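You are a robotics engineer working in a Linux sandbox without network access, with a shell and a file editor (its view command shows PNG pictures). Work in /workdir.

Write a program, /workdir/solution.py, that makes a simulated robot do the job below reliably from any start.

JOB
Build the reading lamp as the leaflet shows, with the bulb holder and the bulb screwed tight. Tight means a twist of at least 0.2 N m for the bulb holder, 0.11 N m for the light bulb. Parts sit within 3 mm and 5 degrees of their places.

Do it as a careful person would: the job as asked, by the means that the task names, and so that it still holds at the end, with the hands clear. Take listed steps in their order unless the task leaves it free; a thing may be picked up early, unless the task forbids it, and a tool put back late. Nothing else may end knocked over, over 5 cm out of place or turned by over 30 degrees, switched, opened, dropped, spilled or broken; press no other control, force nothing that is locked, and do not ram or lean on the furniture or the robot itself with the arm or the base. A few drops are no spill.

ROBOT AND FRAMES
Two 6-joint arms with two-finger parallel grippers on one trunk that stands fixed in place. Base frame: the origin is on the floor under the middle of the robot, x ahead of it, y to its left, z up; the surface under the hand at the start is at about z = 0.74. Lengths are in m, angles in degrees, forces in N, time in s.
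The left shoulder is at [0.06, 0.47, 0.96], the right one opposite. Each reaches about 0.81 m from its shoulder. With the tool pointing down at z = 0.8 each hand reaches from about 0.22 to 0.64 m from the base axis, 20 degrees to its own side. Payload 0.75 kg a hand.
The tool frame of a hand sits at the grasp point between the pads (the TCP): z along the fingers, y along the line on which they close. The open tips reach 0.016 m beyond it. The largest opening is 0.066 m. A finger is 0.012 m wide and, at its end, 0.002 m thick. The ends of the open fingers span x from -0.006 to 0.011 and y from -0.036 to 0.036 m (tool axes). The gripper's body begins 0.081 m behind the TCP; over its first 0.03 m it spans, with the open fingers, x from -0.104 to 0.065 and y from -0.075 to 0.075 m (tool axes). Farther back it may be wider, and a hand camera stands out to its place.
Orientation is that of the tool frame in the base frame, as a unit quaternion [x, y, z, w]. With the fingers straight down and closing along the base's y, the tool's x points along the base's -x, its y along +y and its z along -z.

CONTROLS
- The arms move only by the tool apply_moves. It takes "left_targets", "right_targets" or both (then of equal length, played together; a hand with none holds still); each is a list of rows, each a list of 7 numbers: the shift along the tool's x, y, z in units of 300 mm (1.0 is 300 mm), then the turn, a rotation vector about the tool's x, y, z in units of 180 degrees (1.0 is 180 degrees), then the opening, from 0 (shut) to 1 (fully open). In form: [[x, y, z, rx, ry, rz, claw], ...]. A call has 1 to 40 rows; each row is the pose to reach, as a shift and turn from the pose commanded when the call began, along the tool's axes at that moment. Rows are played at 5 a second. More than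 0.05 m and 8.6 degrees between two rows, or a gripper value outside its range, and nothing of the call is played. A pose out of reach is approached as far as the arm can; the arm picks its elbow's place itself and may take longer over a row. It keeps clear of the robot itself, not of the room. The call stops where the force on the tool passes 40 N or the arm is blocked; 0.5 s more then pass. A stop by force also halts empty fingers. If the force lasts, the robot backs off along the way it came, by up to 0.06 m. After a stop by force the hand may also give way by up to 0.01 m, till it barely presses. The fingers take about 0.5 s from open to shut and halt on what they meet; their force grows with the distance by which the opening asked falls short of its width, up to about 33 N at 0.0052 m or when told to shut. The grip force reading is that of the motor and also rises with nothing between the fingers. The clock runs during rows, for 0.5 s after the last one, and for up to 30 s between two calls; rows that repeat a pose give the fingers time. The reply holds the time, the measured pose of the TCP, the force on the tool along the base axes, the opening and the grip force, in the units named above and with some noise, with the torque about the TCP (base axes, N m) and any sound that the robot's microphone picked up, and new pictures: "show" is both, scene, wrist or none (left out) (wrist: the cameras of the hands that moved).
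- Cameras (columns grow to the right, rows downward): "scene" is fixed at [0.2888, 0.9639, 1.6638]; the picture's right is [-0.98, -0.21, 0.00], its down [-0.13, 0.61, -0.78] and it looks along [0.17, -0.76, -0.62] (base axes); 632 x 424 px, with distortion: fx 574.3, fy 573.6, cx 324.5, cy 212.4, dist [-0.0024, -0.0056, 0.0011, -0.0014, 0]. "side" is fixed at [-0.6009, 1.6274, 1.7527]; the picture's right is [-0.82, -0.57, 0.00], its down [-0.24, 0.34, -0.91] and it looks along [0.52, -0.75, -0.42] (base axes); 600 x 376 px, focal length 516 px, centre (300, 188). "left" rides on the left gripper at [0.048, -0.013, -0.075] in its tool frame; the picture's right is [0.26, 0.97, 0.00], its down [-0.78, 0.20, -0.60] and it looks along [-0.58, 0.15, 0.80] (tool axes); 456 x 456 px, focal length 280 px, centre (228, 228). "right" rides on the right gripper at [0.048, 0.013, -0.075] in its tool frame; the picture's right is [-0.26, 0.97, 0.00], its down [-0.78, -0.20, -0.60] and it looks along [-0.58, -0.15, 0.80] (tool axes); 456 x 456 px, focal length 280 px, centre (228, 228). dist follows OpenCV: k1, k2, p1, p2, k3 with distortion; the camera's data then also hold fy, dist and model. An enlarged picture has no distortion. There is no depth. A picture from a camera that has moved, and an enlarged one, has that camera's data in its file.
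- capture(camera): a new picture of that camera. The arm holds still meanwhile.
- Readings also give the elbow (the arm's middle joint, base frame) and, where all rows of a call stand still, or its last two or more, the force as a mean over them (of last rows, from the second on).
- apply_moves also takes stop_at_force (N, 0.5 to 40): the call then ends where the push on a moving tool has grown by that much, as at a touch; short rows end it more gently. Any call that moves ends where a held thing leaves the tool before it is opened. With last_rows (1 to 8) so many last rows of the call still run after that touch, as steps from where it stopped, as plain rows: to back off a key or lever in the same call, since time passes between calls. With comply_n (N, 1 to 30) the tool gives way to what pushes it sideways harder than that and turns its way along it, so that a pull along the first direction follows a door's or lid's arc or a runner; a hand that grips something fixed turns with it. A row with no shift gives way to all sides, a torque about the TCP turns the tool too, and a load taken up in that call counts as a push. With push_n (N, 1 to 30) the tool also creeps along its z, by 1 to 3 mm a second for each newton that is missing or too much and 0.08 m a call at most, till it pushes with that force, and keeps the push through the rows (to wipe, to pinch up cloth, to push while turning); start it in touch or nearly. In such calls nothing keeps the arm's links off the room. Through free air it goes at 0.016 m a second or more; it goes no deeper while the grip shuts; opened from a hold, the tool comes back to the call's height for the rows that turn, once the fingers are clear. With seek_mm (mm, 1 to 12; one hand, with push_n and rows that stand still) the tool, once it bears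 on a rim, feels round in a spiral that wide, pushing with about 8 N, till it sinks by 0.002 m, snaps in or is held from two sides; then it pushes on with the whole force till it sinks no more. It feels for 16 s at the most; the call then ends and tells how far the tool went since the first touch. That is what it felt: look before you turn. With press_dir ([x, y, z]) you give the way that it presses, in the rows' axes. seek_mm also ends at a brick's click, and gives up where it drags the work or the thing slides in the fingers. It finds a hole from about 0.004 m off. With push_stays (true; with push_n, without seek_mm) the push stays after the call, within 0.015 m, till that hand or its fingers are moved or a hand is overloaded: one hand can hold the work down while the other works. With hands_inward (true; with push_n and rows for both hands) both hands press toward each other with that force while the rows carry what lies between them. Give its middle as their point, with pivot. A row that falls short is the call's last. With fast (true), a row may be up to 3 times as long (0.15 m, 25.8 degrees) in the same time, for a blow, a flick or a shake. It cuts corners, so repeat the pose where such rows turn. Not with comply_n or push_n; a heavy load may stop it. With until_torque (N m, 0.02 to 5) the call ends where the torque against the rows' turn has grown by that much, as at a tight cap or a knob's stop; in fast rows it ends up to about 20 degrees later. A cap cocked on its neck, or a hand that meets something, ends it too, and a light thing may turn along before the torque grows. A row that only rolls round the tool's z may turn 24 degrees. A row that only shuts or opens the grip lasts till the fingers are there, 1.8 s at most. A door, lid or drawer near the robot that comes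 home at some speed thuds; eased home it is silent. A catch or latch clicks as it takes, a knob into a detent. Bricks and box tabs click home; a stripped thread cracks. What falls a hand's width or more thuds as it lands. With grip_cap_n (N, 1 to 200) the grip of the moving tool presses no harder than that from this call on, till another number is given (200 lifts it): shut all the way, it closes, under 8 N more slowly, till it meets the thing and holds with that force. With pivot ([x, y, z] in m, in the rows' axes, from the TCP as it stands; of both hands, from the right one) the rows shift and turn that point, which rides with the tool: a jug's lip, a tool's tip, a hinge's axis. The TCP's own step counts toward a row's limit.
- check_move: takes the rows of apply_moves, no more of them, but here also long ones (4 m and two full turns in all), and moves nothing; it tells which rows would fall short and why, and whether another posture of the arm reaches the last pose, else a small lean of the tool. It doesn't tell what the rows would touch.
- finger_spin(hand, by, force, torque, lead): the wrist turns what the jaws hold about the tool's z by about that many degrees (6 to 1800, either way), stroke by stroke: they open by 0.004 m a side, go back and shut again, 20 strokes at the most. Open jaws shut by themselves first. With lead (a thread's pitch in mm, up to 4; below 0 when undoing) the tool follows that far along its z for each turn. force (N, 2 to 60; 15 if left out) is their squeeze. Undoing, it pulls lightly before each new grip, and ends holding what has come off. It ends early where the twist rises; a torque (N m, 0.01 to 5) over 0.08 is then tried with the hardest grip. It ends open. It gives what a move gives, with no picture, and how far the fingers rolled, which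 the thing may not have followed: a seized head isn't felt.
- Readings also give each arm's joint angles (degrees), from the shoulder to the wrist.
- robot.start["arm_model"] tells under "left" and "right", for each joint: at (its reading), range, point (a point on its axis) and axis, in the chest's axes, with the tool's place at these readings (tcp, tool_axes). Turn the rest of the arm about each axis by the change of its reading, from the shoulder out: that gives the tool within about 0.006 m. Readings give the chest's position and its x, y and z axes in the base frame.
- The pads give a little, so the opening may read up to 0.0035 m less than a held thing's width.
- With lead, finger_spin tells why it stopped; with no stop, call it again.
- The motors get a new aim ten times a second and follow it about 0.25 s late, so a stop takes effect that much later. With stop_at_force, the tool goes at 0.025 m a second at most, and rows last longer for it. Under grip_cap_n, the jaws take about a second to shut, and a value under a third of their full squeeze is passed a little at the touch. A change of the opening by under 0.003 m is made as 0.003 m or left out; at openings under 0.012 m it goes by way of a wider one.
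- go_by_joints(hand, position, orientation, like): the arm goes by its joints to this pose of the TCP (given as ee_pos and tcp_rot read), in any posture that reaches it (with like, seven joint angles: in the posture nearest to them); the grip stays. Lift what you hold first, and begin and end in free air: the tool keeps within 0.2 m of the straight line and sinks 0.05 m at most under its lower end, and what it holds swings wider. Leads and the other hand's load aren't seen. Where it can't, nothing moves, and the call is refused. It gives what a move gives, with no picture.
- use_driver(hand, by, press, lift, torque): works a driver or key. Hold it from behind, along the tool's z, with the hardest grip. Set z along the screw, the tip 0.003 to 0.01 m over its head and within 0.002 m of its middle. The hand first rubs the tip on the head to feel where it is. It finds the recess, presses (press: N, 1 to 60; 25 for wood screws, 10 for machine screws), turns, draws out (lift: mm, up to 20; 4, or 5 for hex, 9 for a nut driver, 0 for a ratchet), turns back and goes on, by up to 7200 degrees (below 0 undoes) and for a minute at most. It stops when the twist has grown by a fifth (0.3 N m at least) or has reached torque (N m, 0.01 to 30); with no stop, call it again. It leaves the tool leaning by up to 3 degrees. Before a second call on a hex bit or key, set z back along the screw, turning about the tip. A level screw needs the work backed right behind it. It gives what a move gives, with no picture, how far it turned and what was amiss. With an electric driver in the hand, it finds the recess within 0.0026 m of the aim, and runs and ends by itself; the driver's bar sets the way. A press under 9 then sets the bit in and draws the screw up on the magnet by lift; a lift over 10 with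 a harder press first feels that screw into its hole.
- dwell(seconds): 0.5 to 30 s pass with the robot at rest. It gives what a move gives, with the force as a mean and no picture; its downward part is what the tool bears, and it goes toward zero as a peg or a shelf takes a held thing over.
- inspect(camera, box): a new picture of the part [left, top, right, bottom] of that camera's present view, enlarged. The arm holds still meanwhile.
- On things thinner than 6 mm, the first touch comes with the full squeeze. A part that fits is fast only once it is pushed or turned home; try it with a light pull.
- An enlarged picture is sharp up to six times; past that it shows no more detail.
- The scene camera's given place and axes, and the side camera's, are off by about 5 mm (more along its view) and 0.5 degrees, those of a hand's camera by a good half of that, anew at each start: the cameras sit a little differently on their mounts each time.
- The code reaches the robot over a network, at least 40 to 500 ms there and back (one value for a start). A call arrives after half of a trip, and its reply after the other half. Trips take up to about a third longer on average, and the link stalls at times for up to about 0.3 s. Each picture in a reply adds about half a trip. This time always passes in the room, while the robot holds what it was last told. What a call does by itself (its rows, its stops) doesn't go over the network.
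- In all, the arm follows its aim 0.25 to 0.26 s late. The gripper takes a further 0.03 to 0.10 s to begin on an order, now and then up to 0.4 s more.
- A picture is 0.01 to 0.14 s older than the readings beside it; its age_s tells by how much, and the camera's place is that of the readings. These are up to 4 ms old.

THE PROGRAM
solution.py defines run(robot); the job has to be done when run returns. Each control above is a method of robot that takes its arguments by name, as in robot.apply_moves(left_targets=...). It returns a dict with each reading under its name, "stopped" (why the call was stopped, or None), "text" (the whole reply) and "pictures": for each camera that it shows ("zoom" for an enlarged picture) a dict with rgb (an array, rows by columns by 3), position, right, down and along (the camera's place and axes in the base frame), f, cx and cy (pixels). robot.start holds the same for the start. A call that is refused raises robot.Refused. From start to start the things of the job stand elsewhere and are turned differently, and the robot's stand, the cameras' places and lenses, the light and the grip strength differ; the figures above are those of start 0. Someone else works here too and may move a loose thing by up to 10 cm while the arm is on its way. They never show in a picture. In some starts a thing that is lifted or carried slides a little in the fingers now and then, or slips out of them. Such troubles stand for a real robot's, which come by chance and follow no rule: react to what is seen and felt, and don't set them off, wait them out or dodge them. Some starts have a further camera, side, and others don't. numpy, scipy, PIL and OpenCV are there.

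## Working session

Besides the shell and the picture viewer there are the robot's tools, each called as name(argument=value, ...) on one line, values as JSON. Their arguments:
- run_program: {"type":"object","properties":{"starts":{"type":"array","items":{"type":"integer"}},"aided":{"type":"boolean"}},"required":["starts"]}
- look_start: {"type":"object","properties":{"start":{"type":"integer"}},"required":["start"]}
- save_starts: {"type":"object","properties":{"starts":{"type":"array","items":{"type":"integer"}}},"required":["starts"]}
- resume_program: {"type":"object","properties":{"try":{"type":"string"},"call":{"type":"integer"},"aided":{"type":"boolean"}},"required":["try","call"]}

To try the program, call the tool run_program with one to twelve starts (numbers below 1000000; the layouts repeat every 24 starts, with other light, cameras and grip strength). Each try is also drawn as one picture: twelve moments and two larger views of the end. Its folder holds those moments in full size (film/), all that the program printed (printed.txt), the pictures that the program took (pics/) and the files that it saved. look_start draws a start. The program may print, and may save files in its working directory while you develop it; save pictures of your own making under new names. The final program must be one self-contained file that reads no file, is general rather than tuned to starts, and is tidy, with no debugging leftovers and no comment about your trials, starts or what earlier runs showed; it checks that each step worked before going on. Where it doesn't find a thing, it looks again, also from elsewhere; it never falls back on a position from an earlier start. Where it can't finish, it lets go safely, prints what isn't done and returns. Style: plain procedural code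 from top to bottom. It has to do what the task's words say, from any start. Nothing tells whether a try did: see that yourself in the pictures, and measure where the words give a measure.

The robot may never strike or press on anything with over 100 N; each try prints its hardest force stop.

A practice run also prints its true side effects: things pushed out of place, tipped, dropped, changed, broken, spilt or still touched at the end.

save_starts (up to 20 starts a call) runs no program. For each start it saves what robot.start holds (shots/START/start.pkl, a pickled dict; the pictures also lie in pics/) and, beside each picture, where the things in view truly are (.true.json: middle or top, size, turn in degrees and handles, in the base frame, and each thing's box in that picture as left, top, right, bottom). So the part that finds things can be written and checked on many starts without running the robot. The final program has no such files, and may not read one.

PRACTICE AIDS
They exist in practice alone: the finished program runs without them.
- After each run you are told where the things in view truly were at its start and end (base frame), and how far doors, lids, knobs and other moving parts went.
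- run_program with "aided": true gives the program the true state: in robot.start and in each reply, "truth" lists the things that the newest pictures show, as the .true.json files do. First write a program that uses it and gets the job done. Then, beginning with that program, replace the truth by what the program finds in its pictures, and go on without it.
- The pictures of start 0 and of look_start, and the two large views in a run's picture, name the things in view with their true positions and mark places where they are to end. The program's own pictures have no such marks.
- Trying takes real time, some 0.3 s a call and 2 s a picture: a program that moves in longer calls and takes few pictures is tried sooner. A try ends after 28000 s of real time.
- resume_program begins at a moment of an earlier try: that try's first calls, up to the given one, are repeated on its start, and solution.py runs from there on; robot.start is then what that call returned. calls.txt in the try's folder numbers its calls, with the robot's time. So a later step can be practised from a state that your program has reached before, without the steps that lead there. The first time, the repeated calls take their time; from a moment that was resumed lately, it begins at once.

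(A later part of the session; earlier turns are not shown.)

```bash
cd /workdir; cat src/35_search.py src/40_calib.py src/45_travel.py src/50_survey.py
```

```text
# ---------------------------------------------------------------- taking pictures and searching them

def look(hand):
    reply = call("capture", camera=hand)
    return make_view(hand, reply["pictures"][hand], state["reading"])


def look_closely(hand, points):
    """An enlarged picture that takes in the points."""
    size, f = state[hand]["lens"]
    eye, axes = true_camera(hand, joints(hand))
    pixels = project({"eye": eye, "axes": axes, "f": f, "centre": np.full(2, size / 2)}, np.asarray(points))
    low, high = np.clip(pixels.min(0), 0, size), np.clip(pixels.max(0), 0, size)
    half = np.clip((high - low).max() / 2 + 4, size / 10, size / 2)
    middle = np.clip((low + high) / 2, half, size - half)
    reply = call("inspect", camera=hand, box=[int(round(x)) for x in np.r_[middle - half, middle + half]])
    return make_view(hand, reply["pictures"]["zoom"], state["reading"])


def around(part, margin):
    """Points on a cylinder that encloses the part with a margin."""
    r, angle = radius(part["kind"]) + margin, np.linspace(0, 2 * np.pi, 12, endpoint=False)
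    local = [[r * math.cos(a), r * math.sin(a), z] for a in angle for z in (-margin / 2, height(part["kind"]) + margin / 2)]
    return part["p"] + np.array(local) @ part["R"].T


def edge_field(view, shrink):
    """Strength and doubled direction of the edges, and the colours, in the picture shrunk by a factor."""
    cache = view.setdefault("fields", {})
    if shrink not in cache:
        image = cv2.GaussianBlur(view["image"], (0, 0), 0.5 * shrink)
        level = cv2.GaussianBlur(image, (0, 0), 2 * shrink) + 25
        gx, gy = (cv2.Sobel(image, cv2.CV_32F, *way) * (shrink / 8) / level for way in ((1, 0), (0, 1)))
        power = (gx * gx + gy * gy).sum(2) + 0.05 ** 2
        field = np.dstack([(gx * gx - gy * gy).sum(2) / power, 2 * (gx * gy).sum(2) / power])
        cache[shrink] = cv2.GaussianBlur(field, (0, 0), 0.6 * shrink)
    return cache[shrink]


def hues(image):
    r, g, b = np.moveaxis(np.log(image + 3), -1, 0)
    return np.stack([r - g, g - b, g], -1)


def measure_tint(views):
    """The colour of the table in these pictures: the median of their brighter pixels."""
    pixels = hues(np.concatenate([view["image"][::8, ::8].reshape(-1, 3) for view in views]))
    return np.median(pixels[pixels[:, 2] > np.percentile(pixels[:, 2], 60)], 0)


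def colour_field(view, kind):
    """How well each pixel's colour suits the part's material (0 to 1)."""
    cache = view.setdefault("fields", {})
    material = MATERIAL[kind]
    if material not in cache:
        values = hues(view["image"]) - state[view["hand"]]["tint"]
        boxes = np.array(COLOUR[material], np.float32)
        beyond = [np.maximum(np.maximum(box[:, 0] - values, values - box[:, 1]), 0) for box in boxes]
        cache[material] = np.max([1 / (1 + ((gap / np.float32([0.04, 0.07, 0.12])) ** 2).sum(2)) for gap in beyond], 0)
    return cache[material]


def match(view, part, shifts, others=()):
    """How well the part, moved by each of the shifts, matches the picture's edges and colours, and how much of it shows."""
    kind = part["kind"]
    depth = (middle_of(part) - view["eye"]) @ view["axes"][:, 2]
    if depth < 0.04 or not in_frame(view, project(view, middle_of(part)), -30):
        return np.zeros(len(shifts)), 0.0
    spacing = max(radius(kind) / 7, 2 * MM)
    others = [other for other in others if np.linalg.norm((other["p"] - part["p"])[:2]) < 0.15]
    points, pixels, normals, visible = outline([part], view, others, spacing)
    shown = visible.sum() / len(outline([part], view, (), spacing)[0] if others else points)
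    if shown < 0.4:
        return np.zeros(len(shifts)), 0.0
    rim = ConvexHull(pixels).vertices
    low, high = points[rim].min(0), points[rim].max(0)
    middle = (low + high) / 2 if kind != "rod" else points[rim] * UP + part["p"] * (1 - UP)
    inside = np.vstack([(middle + (points[rim] - middle) * share)[visible[rim]] for share in (0.45, 0.8)])
    outside = (middle + (points[rim] - middle) * 1.3)[visible[rim]]
    if len(outside) < 3:
        return np.zeros(len(shifts)), 0.0
    field = edge_field(view, max(1, round(min(radius(kind), 30 * MM) * view["f"] / depth / 13)))
    doubled = np.c_[normals[:, 0] ** 2 - normals[:, 1] ** 2, 2 * normals[:, 0] * normals[:, 1]][visible]
    pixels = project(view, points[visible] + shifts[:, None])
    score = np.maximum(((sample(field, pixels) * doubled).sum(2) * in_frame(view, pixels)).mean(1), 0)
    score *= 0.15 + 0.85 * sample(colour_field(view, kind), project(view, inside + shifts[:, None])).mean(1)
    if MATERIAL[kind] in ("brass", "cherry", "green"):
        score *= 1 - 0.8 * sample(colour_field(view, kind), project(view, outside + shifts[:, None])).mean(1)
    return score, shown


def best_match(views, body, half, others=()):
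    """The best place for a body of parts within a square of this half width, and its mean score in the views."""
    pitch = min(max(radius(body[0]["kind"]) / 12, 1.8 * MM), 3 * MM)
    line = np.linspace(-half, half, 2 * math.ceil(half / pitch) + 1)
    shifts = np.stack(np.meshgrid(line, line, [0.0]), -1).reshape(-1, 3)
    matches = [match(view, part, shifts, without([*body, *others], part)) for view in views for part in body]
    scores = sum(score * shown for score, shown in matches) / max(sum(shown for _, shown in matches), 0.3 + 0.4 * len(matches))
    return float(scores.max()), [thing(part["kind"], part["p"] + shifts[scores.argmax()], part["R"]) for part in body]


def tiles_around(centre, within):
    """Middles and half width of squares that cover the work area within a distance of the centre."""
    tile = 0.05
    count = math.ceil(within / tile - 0.5)
    steps = [np.array([dx, dy, 0]) * tile for dx in range(-count, count + 1) for dy in range(-count, count + 1)]
    places = [centre + step for step in steps if np.linalg.norm(step) < within + tile * 0.71]
    return [p for p in places if (WORK_AREA[0] < p[:2]).all() and (p[:2] < WORK_AREA[1]).all()], min(tile / 2, within)


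def search(views, kind, centre, within, others=(), count=1, fallen=False):
    """The best places for a part within a distance of the centre, upright or also fallen over: a list of (score, part)."""
    places, half = tiles_around(centre, within)
    poses = [pose for p in places for pose in (resting_poses(kind, p)[::2] if fallen else [thing(kind, p)])]
    best = []
    for score, (part,) in sorted((best_match(views, [pose], half, others) for pose in poses), key=lambda entry: -entry[0]):
        if len(best) < count and score > 0 and not any(overlap(part, other) for other in [*others, *(entry[1] for entry in best)]):
            best.append((score, part))
    return best


def search_foot(view, centre, within):
    """The best place and turn for the foot with the lowest of the parts on it."""
    places, half = tiles_around(centre, within)
    matches = (best_match([view], [thing(kind, p + UP * seat, turned(UP * yaw)) for kind, seat in state["built"][:5]], half)
               for p in places for yaw in np.radians(np.arange(0, 90, 7.5)))
    return max(matches, key=lambda entry: entry[0])[1][0]


def overlap(part, other):
    return np.linalg.norm((middle_of(part) - middle_of(other))[:2]) < 0.75 * (radius(part["kind"]) + radius(other["kind"]))


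def resting(kind):
    """The height of a part's underside as it is laid out."""
    return TABLE if kind in ("rod", "slab") else TRAY + 4 * MM if kind == "bulb" else TRAY


def resting_poses(kind, p):
    """The ways in which a part may have come to rest over p: upright, or fallen over toward any side."""
    poses = [thing(kind, np.r_[p[:2], resting(kind)])]
    for tilt in FALLEN.get(kind, ()):
        for azimuth in range(0, 360, 20):
            part = thing(kind, np.zeros(3), Rotation.from_euler("ZY", [azimuth, tilt], degrees=True).as_matrix())
            lowest = (section(kind) @ part["R"][2, [0, 2]]).min()
            poses.append(thing(kind, np.r_[p[:2] - middle_of(part)[:2], TRAY - 2 * MM - lowest], part["R"]))
    return poses


def upright(part):
    return part["R"][2, 2] > 0.9


def identify(views, kinds, centre, within, known=()):
    """Find the parts of these kinds, the clearest first, and no two in one place."""
    candidates = [entry for kind in sorted(set(kinds)) for entry in search(views, kind, np.r_[centre[:2], resting(kind)], within, known, 4)]
    parts = []
    for score, part in sorted(candidates, key=lambda entry: -entry[0]):
        wanted = [other["kind"] for other in parts].count(part["kind"]) < kinds.count(part["kind"])
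        if score > 0.3 and wanted and not any(overlap(part, other) for other in parts):
            parts.append(part)
    return parts


# ---------------------------------------------------------------- calibration

def measure_mount(hand, views):
    """The camera's mounting error as told by the open fingers' edges, and its information matrix."""
    arm = state[hand]
    grey = np.median([view["image"].mean(2, keepdims=True) for view in views], 0)
    view = {"f": views[0]["f"], "centre": views[0]["centre"], "image": 60 * np.log(grey + 8)}
    points, ahead = [], []
    for side in (1, -1):
        corners = finger_corners(side, views[0]["opening"])
        for a, b, first, last in FINGER_EDGES:
            for line, lead in ((points, 0), (ahead, 0.01)):
                line.extend(corners[a] + (corners[b] - corners[a]) * (np.linspace(first, last, 16)[:, None] + lead))

    def pixels_at(mount, line):
        placed = {**view, "eye": arm["camera_at"] + mount[:3], "axes": turned(mount[3:]) @ arm["camera_axes"]}
        return project(placed, np.array(line))

    mount, spread = np.zeros(6), np.array([3 * MM, 3 * MM, 4 * MM, 0.005, 0.005, 0.005])
    for reach in (24, 16, 10, 6, 3, 2, 2):
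        pixels = pixels_at(mount, points)
        normals = (pixels_at(mount, ahead) - pixels)[:, ::-1] * [1, -1]
        normals /= np.linalg.norm(normals, axis=1)[:, None]
        miss, clear = find_edges(view, pixels, normals, reach)
        J = np.stack([((pixels_at(mount + 1e-6 * e, points) - pixels) * normals).sum(1) / 1e-6 for e in np.eye(6)], 1)
        w = (clear > 0.02) / (1 + (2 * miss / reach) ** 2) / max(reach / 2, 2) ** 2
        information = (J.T * w) @ J + np.diag(spread ** -2)
        mount += np.linalg.solve(information, (J.T * w) @ miss - mount / spread ** 2)
    return mount, information


def adjust():
    """Find the joint offsets, the cameras' mounts and the parts' places that best explain all sightings."""
    sightings, noise = state["sightings"], 0.0015
    views = {id(view): view for view, _, _ in sightings}
    parts = list({id(part): part for _, part, _ in sightings}.values())
    index = {id(part): i for i, part in enumerate(parts)}
    middles = np.array([middle_of(part) for part in parts])

    def misses(x):
        errors = dict(zip(HANDS, x[:2 * ERRORS].reshape(2, -1)))
        cameras = {key: true_camera(view["hand"], view["q"], errors[view["hand"]]) for key, view in views.items()}
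        places = middles + x[2 * ERRORS:].reshape(-1, 3)
        local = np.array([(places[index[id(part)]] - cameras[id(view)][0]) @ cameras[id(view)][1] for view, part, _ in sightings])
        return (local[:, :2] / local[:, 2:] - [ray for _, _, ray in sightings]) / noise

    x = np.r_[state["left"]["errors"], state["right"]["errors"], np.zeros(middles.size)]
    expected = np.concatenate([np.r_[np.zeros(6), state[hand]["mount"][0], np.zeros(3)] for hand in HANDS] + [np.zeros(middles.size)])
    offsets, gripper = np.diag(np.radians([2, 0.7, 0.7, 3, 2, 3]) ** -2), np.eye(3) / (1.2 * MM) ** 2
    prior = block_diag(*[block_diag(offsets, state[hand]["mount"][1], gripper) for hand in HANDS],
                       *[np.diag(np.array([0.1, 0.1, 0.5 * MM]) ** -2)] * len(parts))
    for soft in (30, 10, 4, 2, 1.5, 1.5):
        now = misses(x)
        J = np.stack([(misses(x + 1e-6 * e) - now).ravel() / 1e-6 for e in np.eye(len(x))], 1)
        w = np.repeat(1 / (1 + (now ** 2).sum(1) / soft ** 2), 2)
        x = x - np.linalg.solve((J.T * w) @ J + prior, (J.T * w) @ now.ravel() + prior @ (x - expected))
    for hand, errors in zip(HANDS, x[:2 * ERRORS].reshape(2, -1)):
        state[hand]["errors"] = errors
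    for part, shift in zip(parts, x[2 * ERRORS:].reshape(-1, 3)):
        part["p"][:2] += shift[:2]
    for view in views.values():
        placed_view(view)
    return np.linalg.norm(misses(x), axis=1) * noise


def sight(view, parts, others, reaches):
    """The direction in which the view shows the middle of the first of these parts, which are about there, or None."""
    points, _, _, visible = outline(parts, view, others)
    if len(points) < 20 or visible.mean() < 0.75:
        return None
    fitted, share = fit_outline(parts, [view], [0.01, 0.01, 0.01, 1e-5, 1e-5, 0.03], reaches, others)
    local = (middle_of(fitted[0]) - view["eye"]) @ view["axes"]
    return local[:2] / local[2] if share > 0.3 else None


def calibrate(hand, views, parts):
    """Calibrate an arm from views of the parts, and correct the parts' places."""
    arm, earlier = state[hand], [entry for entry in state["sightings"] if entry[0]["hand"] != hand]
    arm["mount"] = measure_mount(hand, views)
    arm["errors"][6:12] = arm["mount"][0]
    rough = [(view, part, sight(view, [found], [], (4 * MM, 2 * MM))) for view in map(placed_view, views) for part in parts
             for score, found in search([view], part["kind"], part["p"], 0.06) if score > 0.25]
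    state["sightings"] = earlier + [entry for entry in rough if entry[2] is not None]
    adjust()
    for reaches in ((4 * MM, 2 * MM, MM), (2 * MM, MM)):
        fine = [(view, part, sight(view, [part], without(parts, part), reaches)) for view in map(placed_view, views) for part in parts]
        state["sightings"] = earlier + [entry for entry in fine if entry[2] is not None]
        misses = adjust()[len(earlier):]
    if len(misses) < 12 or np.median(misses) > 0.004:
        raise Trouble(f"the {hand} arm's pictures do not agree with each other")
    note(hand, np.percentile(misses * 280, [50, 90]), np.degrees(arm["errors"][:6]).round(2), arm["errors"][6:], len(parts))


# ---------------------------------------------------------------- keeping clear

def lamp():
    """The parts of the lamp as it stands now."""
    foot = state["foot"]
    return [thing(kind, foot["p"] + foot["R"][:, 2] * seat, foot["R"]) for kind, seat in state["built"]] if foot else []


def steps_left():
    return STEPS[len(state["built"]) - 2:]


def unconfirmed():
    """The next part, in a list, if it is neither in a hand nor known to lie loose, and so may be on the lamp."""
    kinds = [kind for kind, _ in steps_left()]
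    at_large = Counter(kinds) - Counter(part["kind"] for part in state["loose"] + [state[hand]["held"] for hand in HANDS] if part)
    return [thing(kind, on_axis(seat * MM)) for kind, seat in steps_left()[:1] if state["foot"] and kind in at_large]


def obstacles():
    return state["loose"] + lamp() + unconfirmed()


def on_axis(level):
    return state["foot"]["p"] + state["foot"]["R"][:, 2] * level


def level_of(part):
    """The height of a part's underside along the lamp."""
    return (part["p"] - state["foot"]["p"]) @ state["foot"]["R"][:, 2]


def clearance(p, R, width, parts, held=None):
    """The least distance between the gripper at this pose, with what it holds, and the parts or the table."""
    fingers = [a + (b - a) * share for side in (1, -1) for corners in [finger_corners(side, width)]
               for a, b in zip(corners[:4], corners[4:]) for share in np.linspace(0, 1.35, 12)]
    body = [(x, y, -0.081) for x in np.linspace(-0.104, 0.065, 18) for y in np.linspace(-0.075, 0.075, 16)]
    camera = [(x, y, -0.07) for x in (0.03, 0.05, 0.07) for y in (-0.03, -0.01, 0.01, 0.03)]
    points = p + np.vstack([fingers, body, camera, around(held, 0) if held else np.zeros((0, 3))]) @ R.T
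    least = points[:, 2].min() - TABLE
    for part in parts:
        local = (points - part["p"]) @ part["R"]
        aside = np.hypot(local[:, 0], local[:, 1]) - radius(part["kind"]) * (1.42 if part["kind"] == "slab" else 1)
        above = np.maximum(local[:, 2] - height(part["kind"]), -local[:, 2])
        least = min(least, (np.hypot(np.maximum(aside, 0), np.maximum(above, 0)) + np.minimum(np.maximum(aside, above), 0)).min())
    return least


def way_is_clear(hand, stops):
    """Whether the hand passes everything no closer than it begins or ends, when it goes through these postures."""
    parts = obstacles()
    room = [clearance(*true_tool(hand, a + (b - a) * share), opening(hand), parts, state[hand]["held"])
            for a, b in zip(stops, stops[1:]) for share in np.linspace(0, 1, 25)]
    return min(room) > min(0.03, 0.7 * room[0], 0.7 * room[-1])


def high_above(hand, q):
    """A posture well above everything, on the same bearing as q."""
    p, R = true_tool(hand, q)
    shoulder = state[hand]["point"][1] * (1 - UP)
    for reach in (1, 0.9, 0.8, 0.7, 0.6):
        high = posture(hand, shoulder + (p * (1 - UP) - shoulder) * reach + UP * max(p[2], 1.12), R)
        if high is not None:
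            return high
    return q


def travel(hand, end):
    """Go to a posture in free air, by way of higher ones where something is in the way."""
    start = joints(hand)
    over = [high_above(hand, start), high_above(hand, end)]
    for stops in ([end], [over[0], end], [over[1], end], [*over, end]):
        if way_is_clear(hand, [start, *stops]):
            for q in stops:
                swing_to(hand, q)
            return
    raise Trouble(f"the {hand} hand has no clear way")


def jump(hand, p, R):
    end = posture(hand, p, R)
    if end is None:
        raise Trouble(f"the {hand} hand cannot reach {np.round(p, 3)}")
    travel(hand, end)


def rise(hand, level):
    """Lift the tool to this height, drawing it toward the shoulder where it would be out of reach."""
    at, R = tool(hand)
    for pull in np.arange(0, 0.2, 0.02):
        high = at * (1 - UP) + UP * level - heading(bearing(hand, at)) * pull
        if level > at[2] and posture(hand, high, R) is not None:
            return glide(hand, high, step=0.02)


def side_of(hand):
    return 1 if hand == "left" else -1


def park(hand):
    p = np.array([0.3, 0.38 * side_of(hand), 1.08])
    jump(hand, p, attitude(bearing(hand, p), 10))


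# ---------------------------------------------------------------- finding things

# Where a hand looks from: swing and tilt of the tool, its roll (degrees) and the camera's distance.
VANTAGES = [(0, 0, 0, 0.36), (0, 0, 75, 0.28), (50, 30, 100, 0.27), (0, 35, 160, 0.27), (0, 25, 0, 0.3),
            (-50, 30, -100, 0.27), (0, 0, -75, 0.28), (0, 0, 0, 0.26)]
LAMP_VANTAGES = [(0, 35, 120, 0.33), (0, 25, 0, 0.33), (-25, 35, -100, 0.33), (25, 45, 60, 0.36)]


def aim(hand, target, vantage):
    """Point the hand's camera at the target from a vantage; False where the arm cannot."""
    arm, (swing, tilt, roll, distance) = state[hand], vantage
    R = attitude(bearing(hand, target) + swing, tilt, roll)
    p = target - R @ (distance * arm["camera_axes"] @ unit([0, -0.32, 1]) + arm["camera_at"])
    if posture(hand, p, R) is None or p[2] < 0.91 or clearance(p, R, FULL_OPEN, obstacles()) < 0.03:
        return False
    jump(hand, p, R)
    return True


def loose_parts(hand):
    return [part for part in state["loose"] if part["kind"] in KINDS[hand]]


def middle_of_side(hand):
    """Where the hand's parts lie, or the middle of its half of the work area if none is known."""
    places = [part["p"] for part in loose_parts(hand)] or [[0.53, 0.3 * side_of(hand), TABLE]]
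    return np.r_[np.mean(places, 0)[:2], TABLE + 0.03]


def survey(hand):
    """Find the parts on the hand's side, calibrate the arm on them, and tell them apart by all the views together."""
    views, elsewhere = [], [part for part in state["loose"] if part["kind"] not in KINDS[hand]]
    state["loose"], state[hand]["errors"] = list(elsewhere), np.zeros(ERRORS)
    for vantage in VANTAGES:
        if aim(hand, middle_of_side(hand), vantage):
            views.append(look(hand))
            state[hand]["tint"] = measure_tint(views)
            missing = list((Counter(KINDS[hand]) - Counter(part["kind"] for part in state["loose"])).elements())
            state["loose"] += identify(views[-1:], missing, middle_of_side(hand), 0.3, state["loose"])
    calibrate(hand, views, loose_parts(hand))
    state["loose"] = elsewhere + identify(views, KINDS[hand], middle_of_side(hand), 0.2, elsewhere)
    calibrate(hand, views, loose_parts(hand))


def follow_loose(view, centre):
    """Check the hand's loose parts against a view, and find those that were moved; gives all that are accounted for."""
    seen, missing = [], []
    for part in loose_parts(view["hand"]):
        score, _ = best_match([view], [part], 4 * MM, without(state["loose"], part))
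        if score > 0:
            (seen if score > 0.3 else missing).append(part)
    known = [part for part in state["loose"] if not any(part is other for other in missing)]
    for found in identify([view], [part["kind"] for part in missing], centre, 0.27, known + lamp()[:1]):
        part = min((part for part in missing if part["kind"] == found["kind"]), key=lambda part: np.linalg.norm(part["p"] - found["p"]))
        note("found", part["kind"], part["p"], found["p"])
        part.update(found)
        seen, missing = seen + [part], without(missing, part)
    return seen


def fit_loose(part, views, half, others):
    """Fit a loose part within a square of this half width; gives how well the views bear it out (0 to 1), and the part."""
    lean, first = (1e-5, []) if upright(part) else (0.2, [8, 6, 4])
    _, found = best_match(views, [part], half, others)
    found, share = fit_outline(found, views, [4 * MM] * 3 + [lean] * 3, np.array(first + [4, 2.5, 1.5, 1, 0.6]) * MM, others)
    return (share + best_match(views, found, 0, others)[0]) / 2, found[0]


def study(hand, kind, p, others):
    """Look closely at a place from two sides; gives the part in the pose that it has there, or None."""
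    views = []
    for vantage in VANTAGES[::-1]:
        if len(views) < 2 and aim(hand, p, vantage):
            views.append(look_closely(hand, around(thing(kind, p - UP * height(kind) / 2), 0.045)))
    fits = [fit_loose(pose, views, 0.025, others) for pose in resting_poses(kind, p) if views]
    note("studied", kind, [(round(a, 2), b["R"][:, 2].round(2)) for a, b in sorted(fits, key=lambda fit: -fit[0])[:4]], fits and fits[0][0])
    quality, found = max(fits, key=lambda fit: fit[0], default=(0, None))
    return found if quality > 0.42 else None


def find(hand, part, after_mishap):
    """Look over the loose parts, from one place after another, till this part has been found, however it may lie."""
    for vantage in VANTAGES:
        for centre in (np.r_[part["p"][:2], TABLE + 0.03], middle_of_side(hand)):
            if not aim(hand, centre, vantage):
                continue
            view = look(hand)
            if any(each is part for each in follow_loose(view, centre)) and not after_mishap:
                return
            others = without(state["loose"], part) + lamp()
            for score, guess in search([view], part["kind"], centre, 0.2, others, 3, fallen=True):
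                note("lost", score, guess["p"], guess["R"][:, 2])
                found = study(hand, part["kind"], middle_of(guess), others) if score > 0.3 else None
                if found:
                    part.update(found)
                    return
    raise Trouble(f"the {part['kind']} cannot be found")


def refit_lamp(views, others=(), reaches=(5, 3, 2, 1, 0.6)):
    """Correct the lamp's place by the views, if they show it; gives the share of its outline that they show."""
    before, top = state["foot"], state["built"][-1][1]
    state["foot"] = thing("rod", on_axis(top) - UP * top, turned(UP * turn_of(before["R"])[2]))
    parts, share = fit_outline(lamp()[::-1], views, [8 * MM, 8 * MM, 3 * MM, 0.006, 0.006, 0.05], np.array(reaches) * MM, others)
    state["foot"] = parts[-1] if share > 0.3 else before
    return share


def spot_lamp(view, others=()):
    """Correct the lamp's place by one view, starting from where it was seen and from the best match close by."""
    fits = []
    for foot in (state["foot"], best_match([view], lamp(), 0.016, others)[1][0]):
        before, state["foot"] = state["foot"], foot
        fits.append((refit_lamp([view], others, (8, 5, 3, 2, 1, 0.6)), state["foot"]))
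        state["foot"] = before
    share, foot = max(fits, key=lambda fit: fit[0])
    note("lamp", [fit[0] for fit in fits], foot["p"] - before["p"])
    if share < 0.42:
        raise Trouble("the lamp is no longer where it was seen")
    state["foot"] = foot


def find_lamp(hand, centre, within):
    """Find the lamp, as far as it is built, and measure it from two sides; gives the views."""
    views = []
    for vantage in LAMP_VANTAGES + LAMP_VANTAGES[:2]:
        if not aim(hand, np.r_[centre[:2], TABLE + 0.07 + state["built"][-1][1] / 3], vantage):
            continue
        view, before = look(hand), state["foot"]
        if not views:
            state["foot"] = search_foot(view, np.r_[centre[:2], TABLE], within)
        if refit_lamp([view], unconfirmed(), (12, 8, 5, 3, 2)) > 0.45 and refit_lamp([*views, view], unconfirmed()) > 0.45:
            views, centre = [*views, view], state["foot"]["p"]
            note("lamp found", centre)
            if len(views) == 2:
                break
        else:
            state["foot"], within = before, 0.15
            note("lamp not found")
    if not views:
        raise Trouble("the foot cannot be found")
    return views


def seen_on_lamp(views, kind, seat):
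    """The part as the views show it on the lamp, at its seat or higher up; None if they do not."""
    if refit_lamp(views, [thing(kind, on_axis(seat))]) < 0.4:
        return None
    part = thing(kind, on_axis(seat), state["foot"]["R"])
    lifts = np.arange(0, max(height("rod") - seat, 0.024), 1.5 * MM)[:, None] * part["R"][:, 2]
    part["p"] += lifts[sum(match(view, part, lifts, lamp())[0] for view in views).argmax()]
    aside, lean = (2 * MM, 0.04) if kind in ("sleeve", "shade") else (0.4 * MM, 0.01)
    (part,), share = fit_outline([part], views, [aside, aside, 2 * MM, lean, lean, 1e-5], np.array([4, 2.5, 1.5, 1, 0.6]) * MM, lamp())
    note("on lamp", kind, share, part["p"] - on_axis(seat), np.degrees(part["R"][:2, 2] - state["foot"]["R"][:2, 2]))
    return part if share > 0.42 else None


def in_place(part, seat):
    """Whether the part is down in its seat, which centres it, and not caught on a rim."""
    if part is None:
        return False
    off = (part["p"] - on_axis(seat)) @ state["foot"]["R"]
    return np.abs(off).max() < 5 * MM and part["R"][:, 2] @ state["foot"]["R"][:, 2] > math.cos(math.radians(4))
```

```bash
cd /workdir; cat src/60_handling.py src/90_run.py
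```

```text
# ---------------------------------------------------------------- picking up

# The grip on each part: its height on the part, the tool's x and z there (mm), and the tool's tilts, best first.
GRIP = {"collar": (8, 3.5, 12, (35, 28, 40, 20)), "ball": (18, 3, 9, (30, 38, 22)), "ring": (8, 3.5, 12, (25, 32, 15, 38)),
        "drum": (13, 3, 10, (30, 38, 22)), "cone": (8.5, 3.5, 12, (25, 32, 15, 38)), "dish": (9, 3.5, 12, (25, 32, 15, 38)),
        "holder": (22, 0.7, 12, (0,)), "bulb": (41, 0.7, 9, (0,)), "sleeve": (62, 3, 12, (0,)), "shade": (46, 3, 11, (22, 28, 15, 34))}


# Bare places on the table beside the foot's way, where a hand sets a part upright, and the push with which a hand bears down (N).
RIGHTING_PLACE = {"left": np.array([0.49, 0.02, TABLE]), "right": np.array([0.5, -0.14, TABLE])}
PUSH = 12


def grip_width(kind):
    return 0.02 if kind == "shade" else 2 * radius(kind)


def grip_point(part):
    return part["p"] + part["R"][:, 2] * GRIP[part["kind"]][0] * MM


def grip_place(part, R):
    _, x, z, _ = GRIP[part["kind"]]
    return grip_point(part) - R @ [x * MM, 0, z * MM]


def grip_attitudes(hand, part):
    """The tool's attitudes in which the part may be taken, the best first."""
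    axis = part["R"][:, 2]
    if not upright(part):
        azimuth = math.degrees(math.atan2(axis[1], axis[0]))
        return [turned(axis * math.radians(side)) @ attitude(azimuth + swing, tilt)
                for swing in (0, 10, -10) for side in (0, 15, -15) for tilt in (-25, -12, 0, 15, 30)]
    return [attitude(bearing(hand, part["p"]) + swing, tilt) for tilt in GRIP[part["kind"]][3]
            for swing in (0, 20, -20, 40, -40, 60, -60) + ((90, -90, 120, -120) if tilt == 0 else ())]


def plan_grip(hand, part):
    """The tool's attitude and opening with which the part can best be reached past its neighbours, with the wrist bent."""
    others, best = without(state["loose"], part) + lamp(), (-3 * MM, None, None)
    for spare in (0.022, 0.012) if upright(part) else (0.01,):
        width = min(grip_width(part["kind"]) + spare, FULL_OPEN)
        for R in grip_attitudes(hand, part):
            way = [grip_place(part, R) - R[:, 2] * back for back in (0, 0.03, 0.06, 0.09)]
            room = min(clearance(p, R, width, others) for p in way)
            if room > best[0] and all(q is not None and q[4] > 0.06 for q in (posture(hand, p, R) for p in way[::3])):
                best = room, R, width
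                if room > 6 * MM:
                    return R, width
    if best[1] is None:
        raise Trouble(f"the {part['kind']} cannot be reached")
    return best[1:]


def refit_loose(part, views):
    """Correct a loose part's place by close views."""
    quality, found = fit_loose(part, views, 12 * MM, without(state["loose"], part))
    note("refit", part["kind"], quality, found["p"], found["p"] - part["p"], found["R"][:, 2])
    if quality < 0.38:
        raise Trouble(f"the {part['kind']} is no longer where it was seen")
    part.update(found)


def held_part(hand):
    """The part in the hand, where it is now."""
    p, R = tool(hand)
    held = state[hand]["held"]
    return thing(held["kind"], p + R @ held["p"], R @ held["R"])


def hold(hand, part):
    p, R = tool(hand)
    state[hand]["held"] = thing(part["kind"], R.T @ (part["p"] - p), R.T @ part["R"])


def holding(hand):
    return abs(opening(hand) + 1.5 * MM - grip_width(state[hand]["held"]["kind"])) < 4.5 * MM


def check_hold(hand):
    if not holding(hand):
        raise Trouble(f"the {state[hand]['held']['kind']} is not in the fingers")


def lean_of(hand):
    """The tool's tilt at which the held part is upright (degrees)."""
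    x, _, z = state[hand]["held"]["R"][:, 2]
    return math.degrees(math.atan2(-x, -z))


def askew(hand):
    tilts = GRIP[state[hand]["held"]["kind"]][3]
    return not min(tilts) - 10 < lean_of(hand) < min(max(tilts) + 10, 45)


def refit_held(hand, view):
    """Measure how the part lies in the fingers; where it is not clearly as before, see whether it has slid or swung."""
    check_hold(hand)
    before, R = held_part(hand), tool(hand)[1]
    slid = [(x, z, swing) for x in (0, -5, 5) for z in (0, -5, 5) for swing in (0, -0.3, 0.3)]
    swung = [(0, 0, swing * way) for swing in np.arange(0.5, 1.8, 0.2) for way in (-1, 1)]
    found, share = before, 0.0
    for count, (x, z, swing) in enumerate(slid + swung):
        if share > (0.6 if count < len(slid) else 0.36):
            break
        guess = moved(before, grip_point(before), R @ [x * MM, 0, z * MM], R[:, 1] * swing)
        (fitted,), fit = fit_outline([guess], [view], [3 * MM] * 3 + [0.06] * 3, np.array([5, 3, 2, 1.2, 0.8, 0.5, 0.4]) * MM)
        if fit > share + 0.05:
            found, share = fitted, fit
    note("held", found["kind"], share, found["p"] - before["p"], "tilt", np.degrees(found["R"][:2, 2]), opening(hand))
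    if share < 0.3:
        raise Trouble(f"the {found['kind']} is not seen in the fingers")
    hold(hand, found)


def lift_and_look(hand):
    check_hold(hand)
    glide(hand, tool(hand)[0] + UP * 0.03)
    refit_held(hand, look_closely(hand, around(held_part(hand), 0.008)))


def pick(hand, part):
    """Take a loose part up, measuring its place on the way down and again in the fingers."""
    R, width = plan_grip(hand, part)
    stands_out = around(part, 0)[:, 2].max() - grip_point(part)[2]
    jump(hand, grip_place(part, R) - R[:, 2] * 0.09 + UP * 0.03, R)
    views = [look_closely(hand, around(part, 0.02))]
    refit_loose(part, views)
    glide(hand, grip_place(part, R) - R[:, 2] * max(0.035, stands_out + 0.02), R)
    views.append(look_closely(hand, around(part, 0.012)))
    refit_loose(part, views)
    set_opening(hand, width)
    settle(hand, grip_place(part, R) - R[:, 2] * (stands_out + 0.01), R, 1.2 * MM, 3 * MM)
    settle(hand, grip_place(part, R), R, 0.7 * MM, MM)
    set_opening(hand, 0)
    hold(hand, part)
    state[hand]["taken_at"] = part, R
    state["loose"] = without(state["loose"], part)
    lift_and_look(hand)


def let_go(hand):
    """Open the fingers and draw them back."""
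    state[hand]["held"] = None
    set_opening(hand, FULL_OPEN)
    p, R = tool(hand)
    glide(hand, p - R[:, 2] * 0.03)


def put_down(hand):
    """Set the held part back as it lay."""
    (part, R), held = state[hand]["taken_at"], state[hand]["held"]
    R = turned(np.cross(R @ held["R"][:, 2], part["R"][:, 2])) @ R
    p = part["p"] - R @ held["p"]
    jump(hand, p + UP * 0.11, R)
    settle(hand, p + UP * 0.025, R, MM, 3 * MM)
    glide(hand, p, R, step=0.005)
    state["loose"].append(part)
    let_go(hand)
    rise(hand, 0.93)


def rolling_poses(hand, first_tilt):
    """The tool's poses while the held part rolls upright on the table, and the tool comes to its usual tilt."""
    held, place = state[hand]["held"], RIGHTING_PLACE[hand]
    azimuth, (level, _, _, tilts) = bearing(hand, place), GRIP[held["kind"]]
    leans = np.radians(np.linspace(lean_of(hand) - first_tilt, 0, 30))
    r, z = section(held["kind"]).T
    heights = np.array([((level * MM - z) * math.cos(lean) + r * abs(math.sin(lean))).max() for lean in leans])
    travels = np.cumsum(heights * np.gradient(leans))
    attitudes = [attitude(azimuth, tilt) for tilt in np.linspace(first_tilt, tilts[0], len(leans))]
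    return [(place + heading(azimuth) * ahead + UP * high - R @ grip_point(held), R) for ahead, high, R in zip(travels, heights, attitudes)]


def set_upright(hand):
    """Press the lower edge of a part that lies askew in the fingers on the table, and turn it till it stands."""
    for first_tilt in np.arange(min(lean_of(hand), 70), -20, -4):
        poses = rolling_poses(hand, first_tilt)
        last = posture(hand, *poses[-1])
        if last is not None and min(clearance(p, R, opening(hand), obstacles()) for p, R in poses) > 8 * MM:
            break
    else:
        raise Trouble(f"there is no room to set the {state[hand]['held']['kind']} upright")
    (p, R), path = poses[0], [last]
    for pose in poses[::-1] + [(p + UP * lift, R) for lift in np.arange(0.004, 0.07, 0.004)]:
        path.insert(0, np.where([0, 1, 1, 0, 1, 0], true_joints(hand, *pose, path[0]), last))
    note("upright", lean_of(hand), first_tilt, np.degrees([path[0], last]).round())
    rise(hand, 0.93)
    travel(hand, path[0])
    set_opening(hand, 0, 14)
    play(hand, [holding_at(hand, q) for q in path[:-31]] + [holding_at(hand, q, PUSH) for q in path[-31:-30] * 4 + path[-31:]])
    set_opening(hand, 0)
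    hold(hand, thing(state[hand]["held"]["kind"], grip_point(held_part(hand)) - UP * GRIP[state[hand]["held"]["kind"]][0] * MM))
    lift_and_look(hand)


# ---------------------------------------------------------------- the job

SETTERS = {"holder": screw_on, "bulb": screw_on, "sleeve": set_sleeve, "shade": set_shade}


def other_than(hand):
    return HANDS[hand == "left"]


def lose(kind, near):
    """Count a part among the loose ones again, to be looked for near a place."""
    state["twist"].pop(kind, None)
    state["loose"].append(thing(kind, np.r_[near[:2], resting(kind)]))


def back_off(hand):
    """Open the fingers, unless they hold a free part, and lift the hand above the lamp."""
    held, here = state[hand]["held"], tool(hand)[0]
    if held and held["kind"] in state["twist"]:
        state["twist"][held["kind"]] = 0.0
    if held and not holding(hand) and np.linalg.norm((here - state["foot"]["p"])[:2]) > 0.05:
        lose(held["kind"], here)
    if held is None or held["kind"] in state["twist"] or not holding(hand):
        let_go(hand)
    top = max([0.9] + [part["p"][2] + height(part["kind"]) for part in lamp() + unconfirmed()])
    lowest = held_part(hand)["p"][2] if state[hand]["held"] else tool(hand)[0][2] - 0.03
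    rise(hand, tool(hand)[0][2] + top + 0.012 - lowest)


def take_stock(hand, kind, seat, start_over):
    """After a mishap, get clear and see where the lamp and the part are; gives the part if it is on the lamp."""
    back_off(hand)
    if state[hand]["held"]:
        if start_over:
            put_down(hand)
        park(hand)
        find_lamp(other_than(hand), state["foot"]["p"], 0.025)
        park(other_than(hand))
    elif unconfirmed():
        mounted = seen_on_lamp(find_lamp(hand, state["foot"]["p"], 0.025), kind, seat)
        if mounted:
            return mounted
        lose(kind, state["foot"]["p"])
    return None


def is_done(part, seat):
    return in_place(part, seat) and (part["kind"] not in THREAD or state["twist"].get(part["kind"], 0) >= THREAD[part["kind"]][3])


def add_part(hand, kind, seat):
    """Put a part on the lamp and see that it is in its place; after a mishap, look again and go on from there."""
    for attempt in range(10):
        try:
            mounted = take_stock(hand, kind, seat, attempt % 3 == 0) if attempt else None
            if is_done(mounted, seat):
                return
            if mounted and kind in THREAD:
                screw_further(hand, mounted)
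            else:
                if mounted:
                    take_off(hand, mounted)
                elif not state[hand]["held"]:
                    part = next((part for part in state["loose"] if part["kind"] == kind), None)
                    if part is None:
                        raise Trouble(f"the {kind} has not been seen")
                    find(hand, part, attempt > 0)
                    pick(hand, part)
                if askew(hand):
                    set_upright(hand)
                SETTERS.get(kind, thread_on)(hand, seat)
            if is_done(seen_on_lamp([look(hand)], kind, seat), seat):
                return
        except Trouble as trouble:
            print(f"Looking again, as {trouble}.")
    raise Trouble(f"the {kind} could not be put in its place")


def patiently(hand, step, *arguments):
    """Take a step, and after a mishap take it again."""
    for _ in range(2):
        try:
            return step(*arguments)
        except Trouble as trouble:
            print(f"Looking again, as {trouble}.")
            back_off(hand)
    return step(*arguments)


def get_ready():
    """Calibrate the arms, find the parts, and bring the foot within reach of both hands."""
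    for hand in HANDS:
        park(hand)
    for hand in HANDS:
        patiently(hand, survey, hand)
        park(hand)
    seen = [(patiently("right", fetch_foot), lamp())]
    park("right")
    seen.append((patiently("left", find_lamp, "left", state["foot"]["p"], 0.05), lamp()))
    link_arms(seen)


def build():
    for kind, seat in steps_left():
        hand = "left" if kind in KINDS["left"] else "right"
        note("=====", kind)
        add_part(hand, kind, seat * MM)
        state["built"].append((kind, seat * MM))
        if kind == KINDS[hand][-1]:
            park(hand)


def stand_down(hand):
    """Put down what the hand holds and take it out of the way."""
    try:
        back_off(hand)
        if state[hand]["held"]:
            put_down(hand)
        park(hand)
    except Trouble as trouble:
        print(f"The {hand} hand stays where it is, as {trouble}.")


def run(robot):
    state.update(robot=robot, reading=dict(robot.start), solids={}, sightings=[], loose=[], foot=None,
                 built=[("rod", 0), ("slab", 0)], twist={})
    for hand in HANDS:
        state[hand] = load_arm(robot.start, hand)
    try:
        get_ready()
        build()
        print("The lamp is built.")
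    except Trouble as trouble:
        print(f"Stopped, as {trouble}. Not done: {', '.join(kind for kind, _ in steps_left()) or 'clearing the hands'}.")
        for hand in HANDS:
            stand_down(hand)
```

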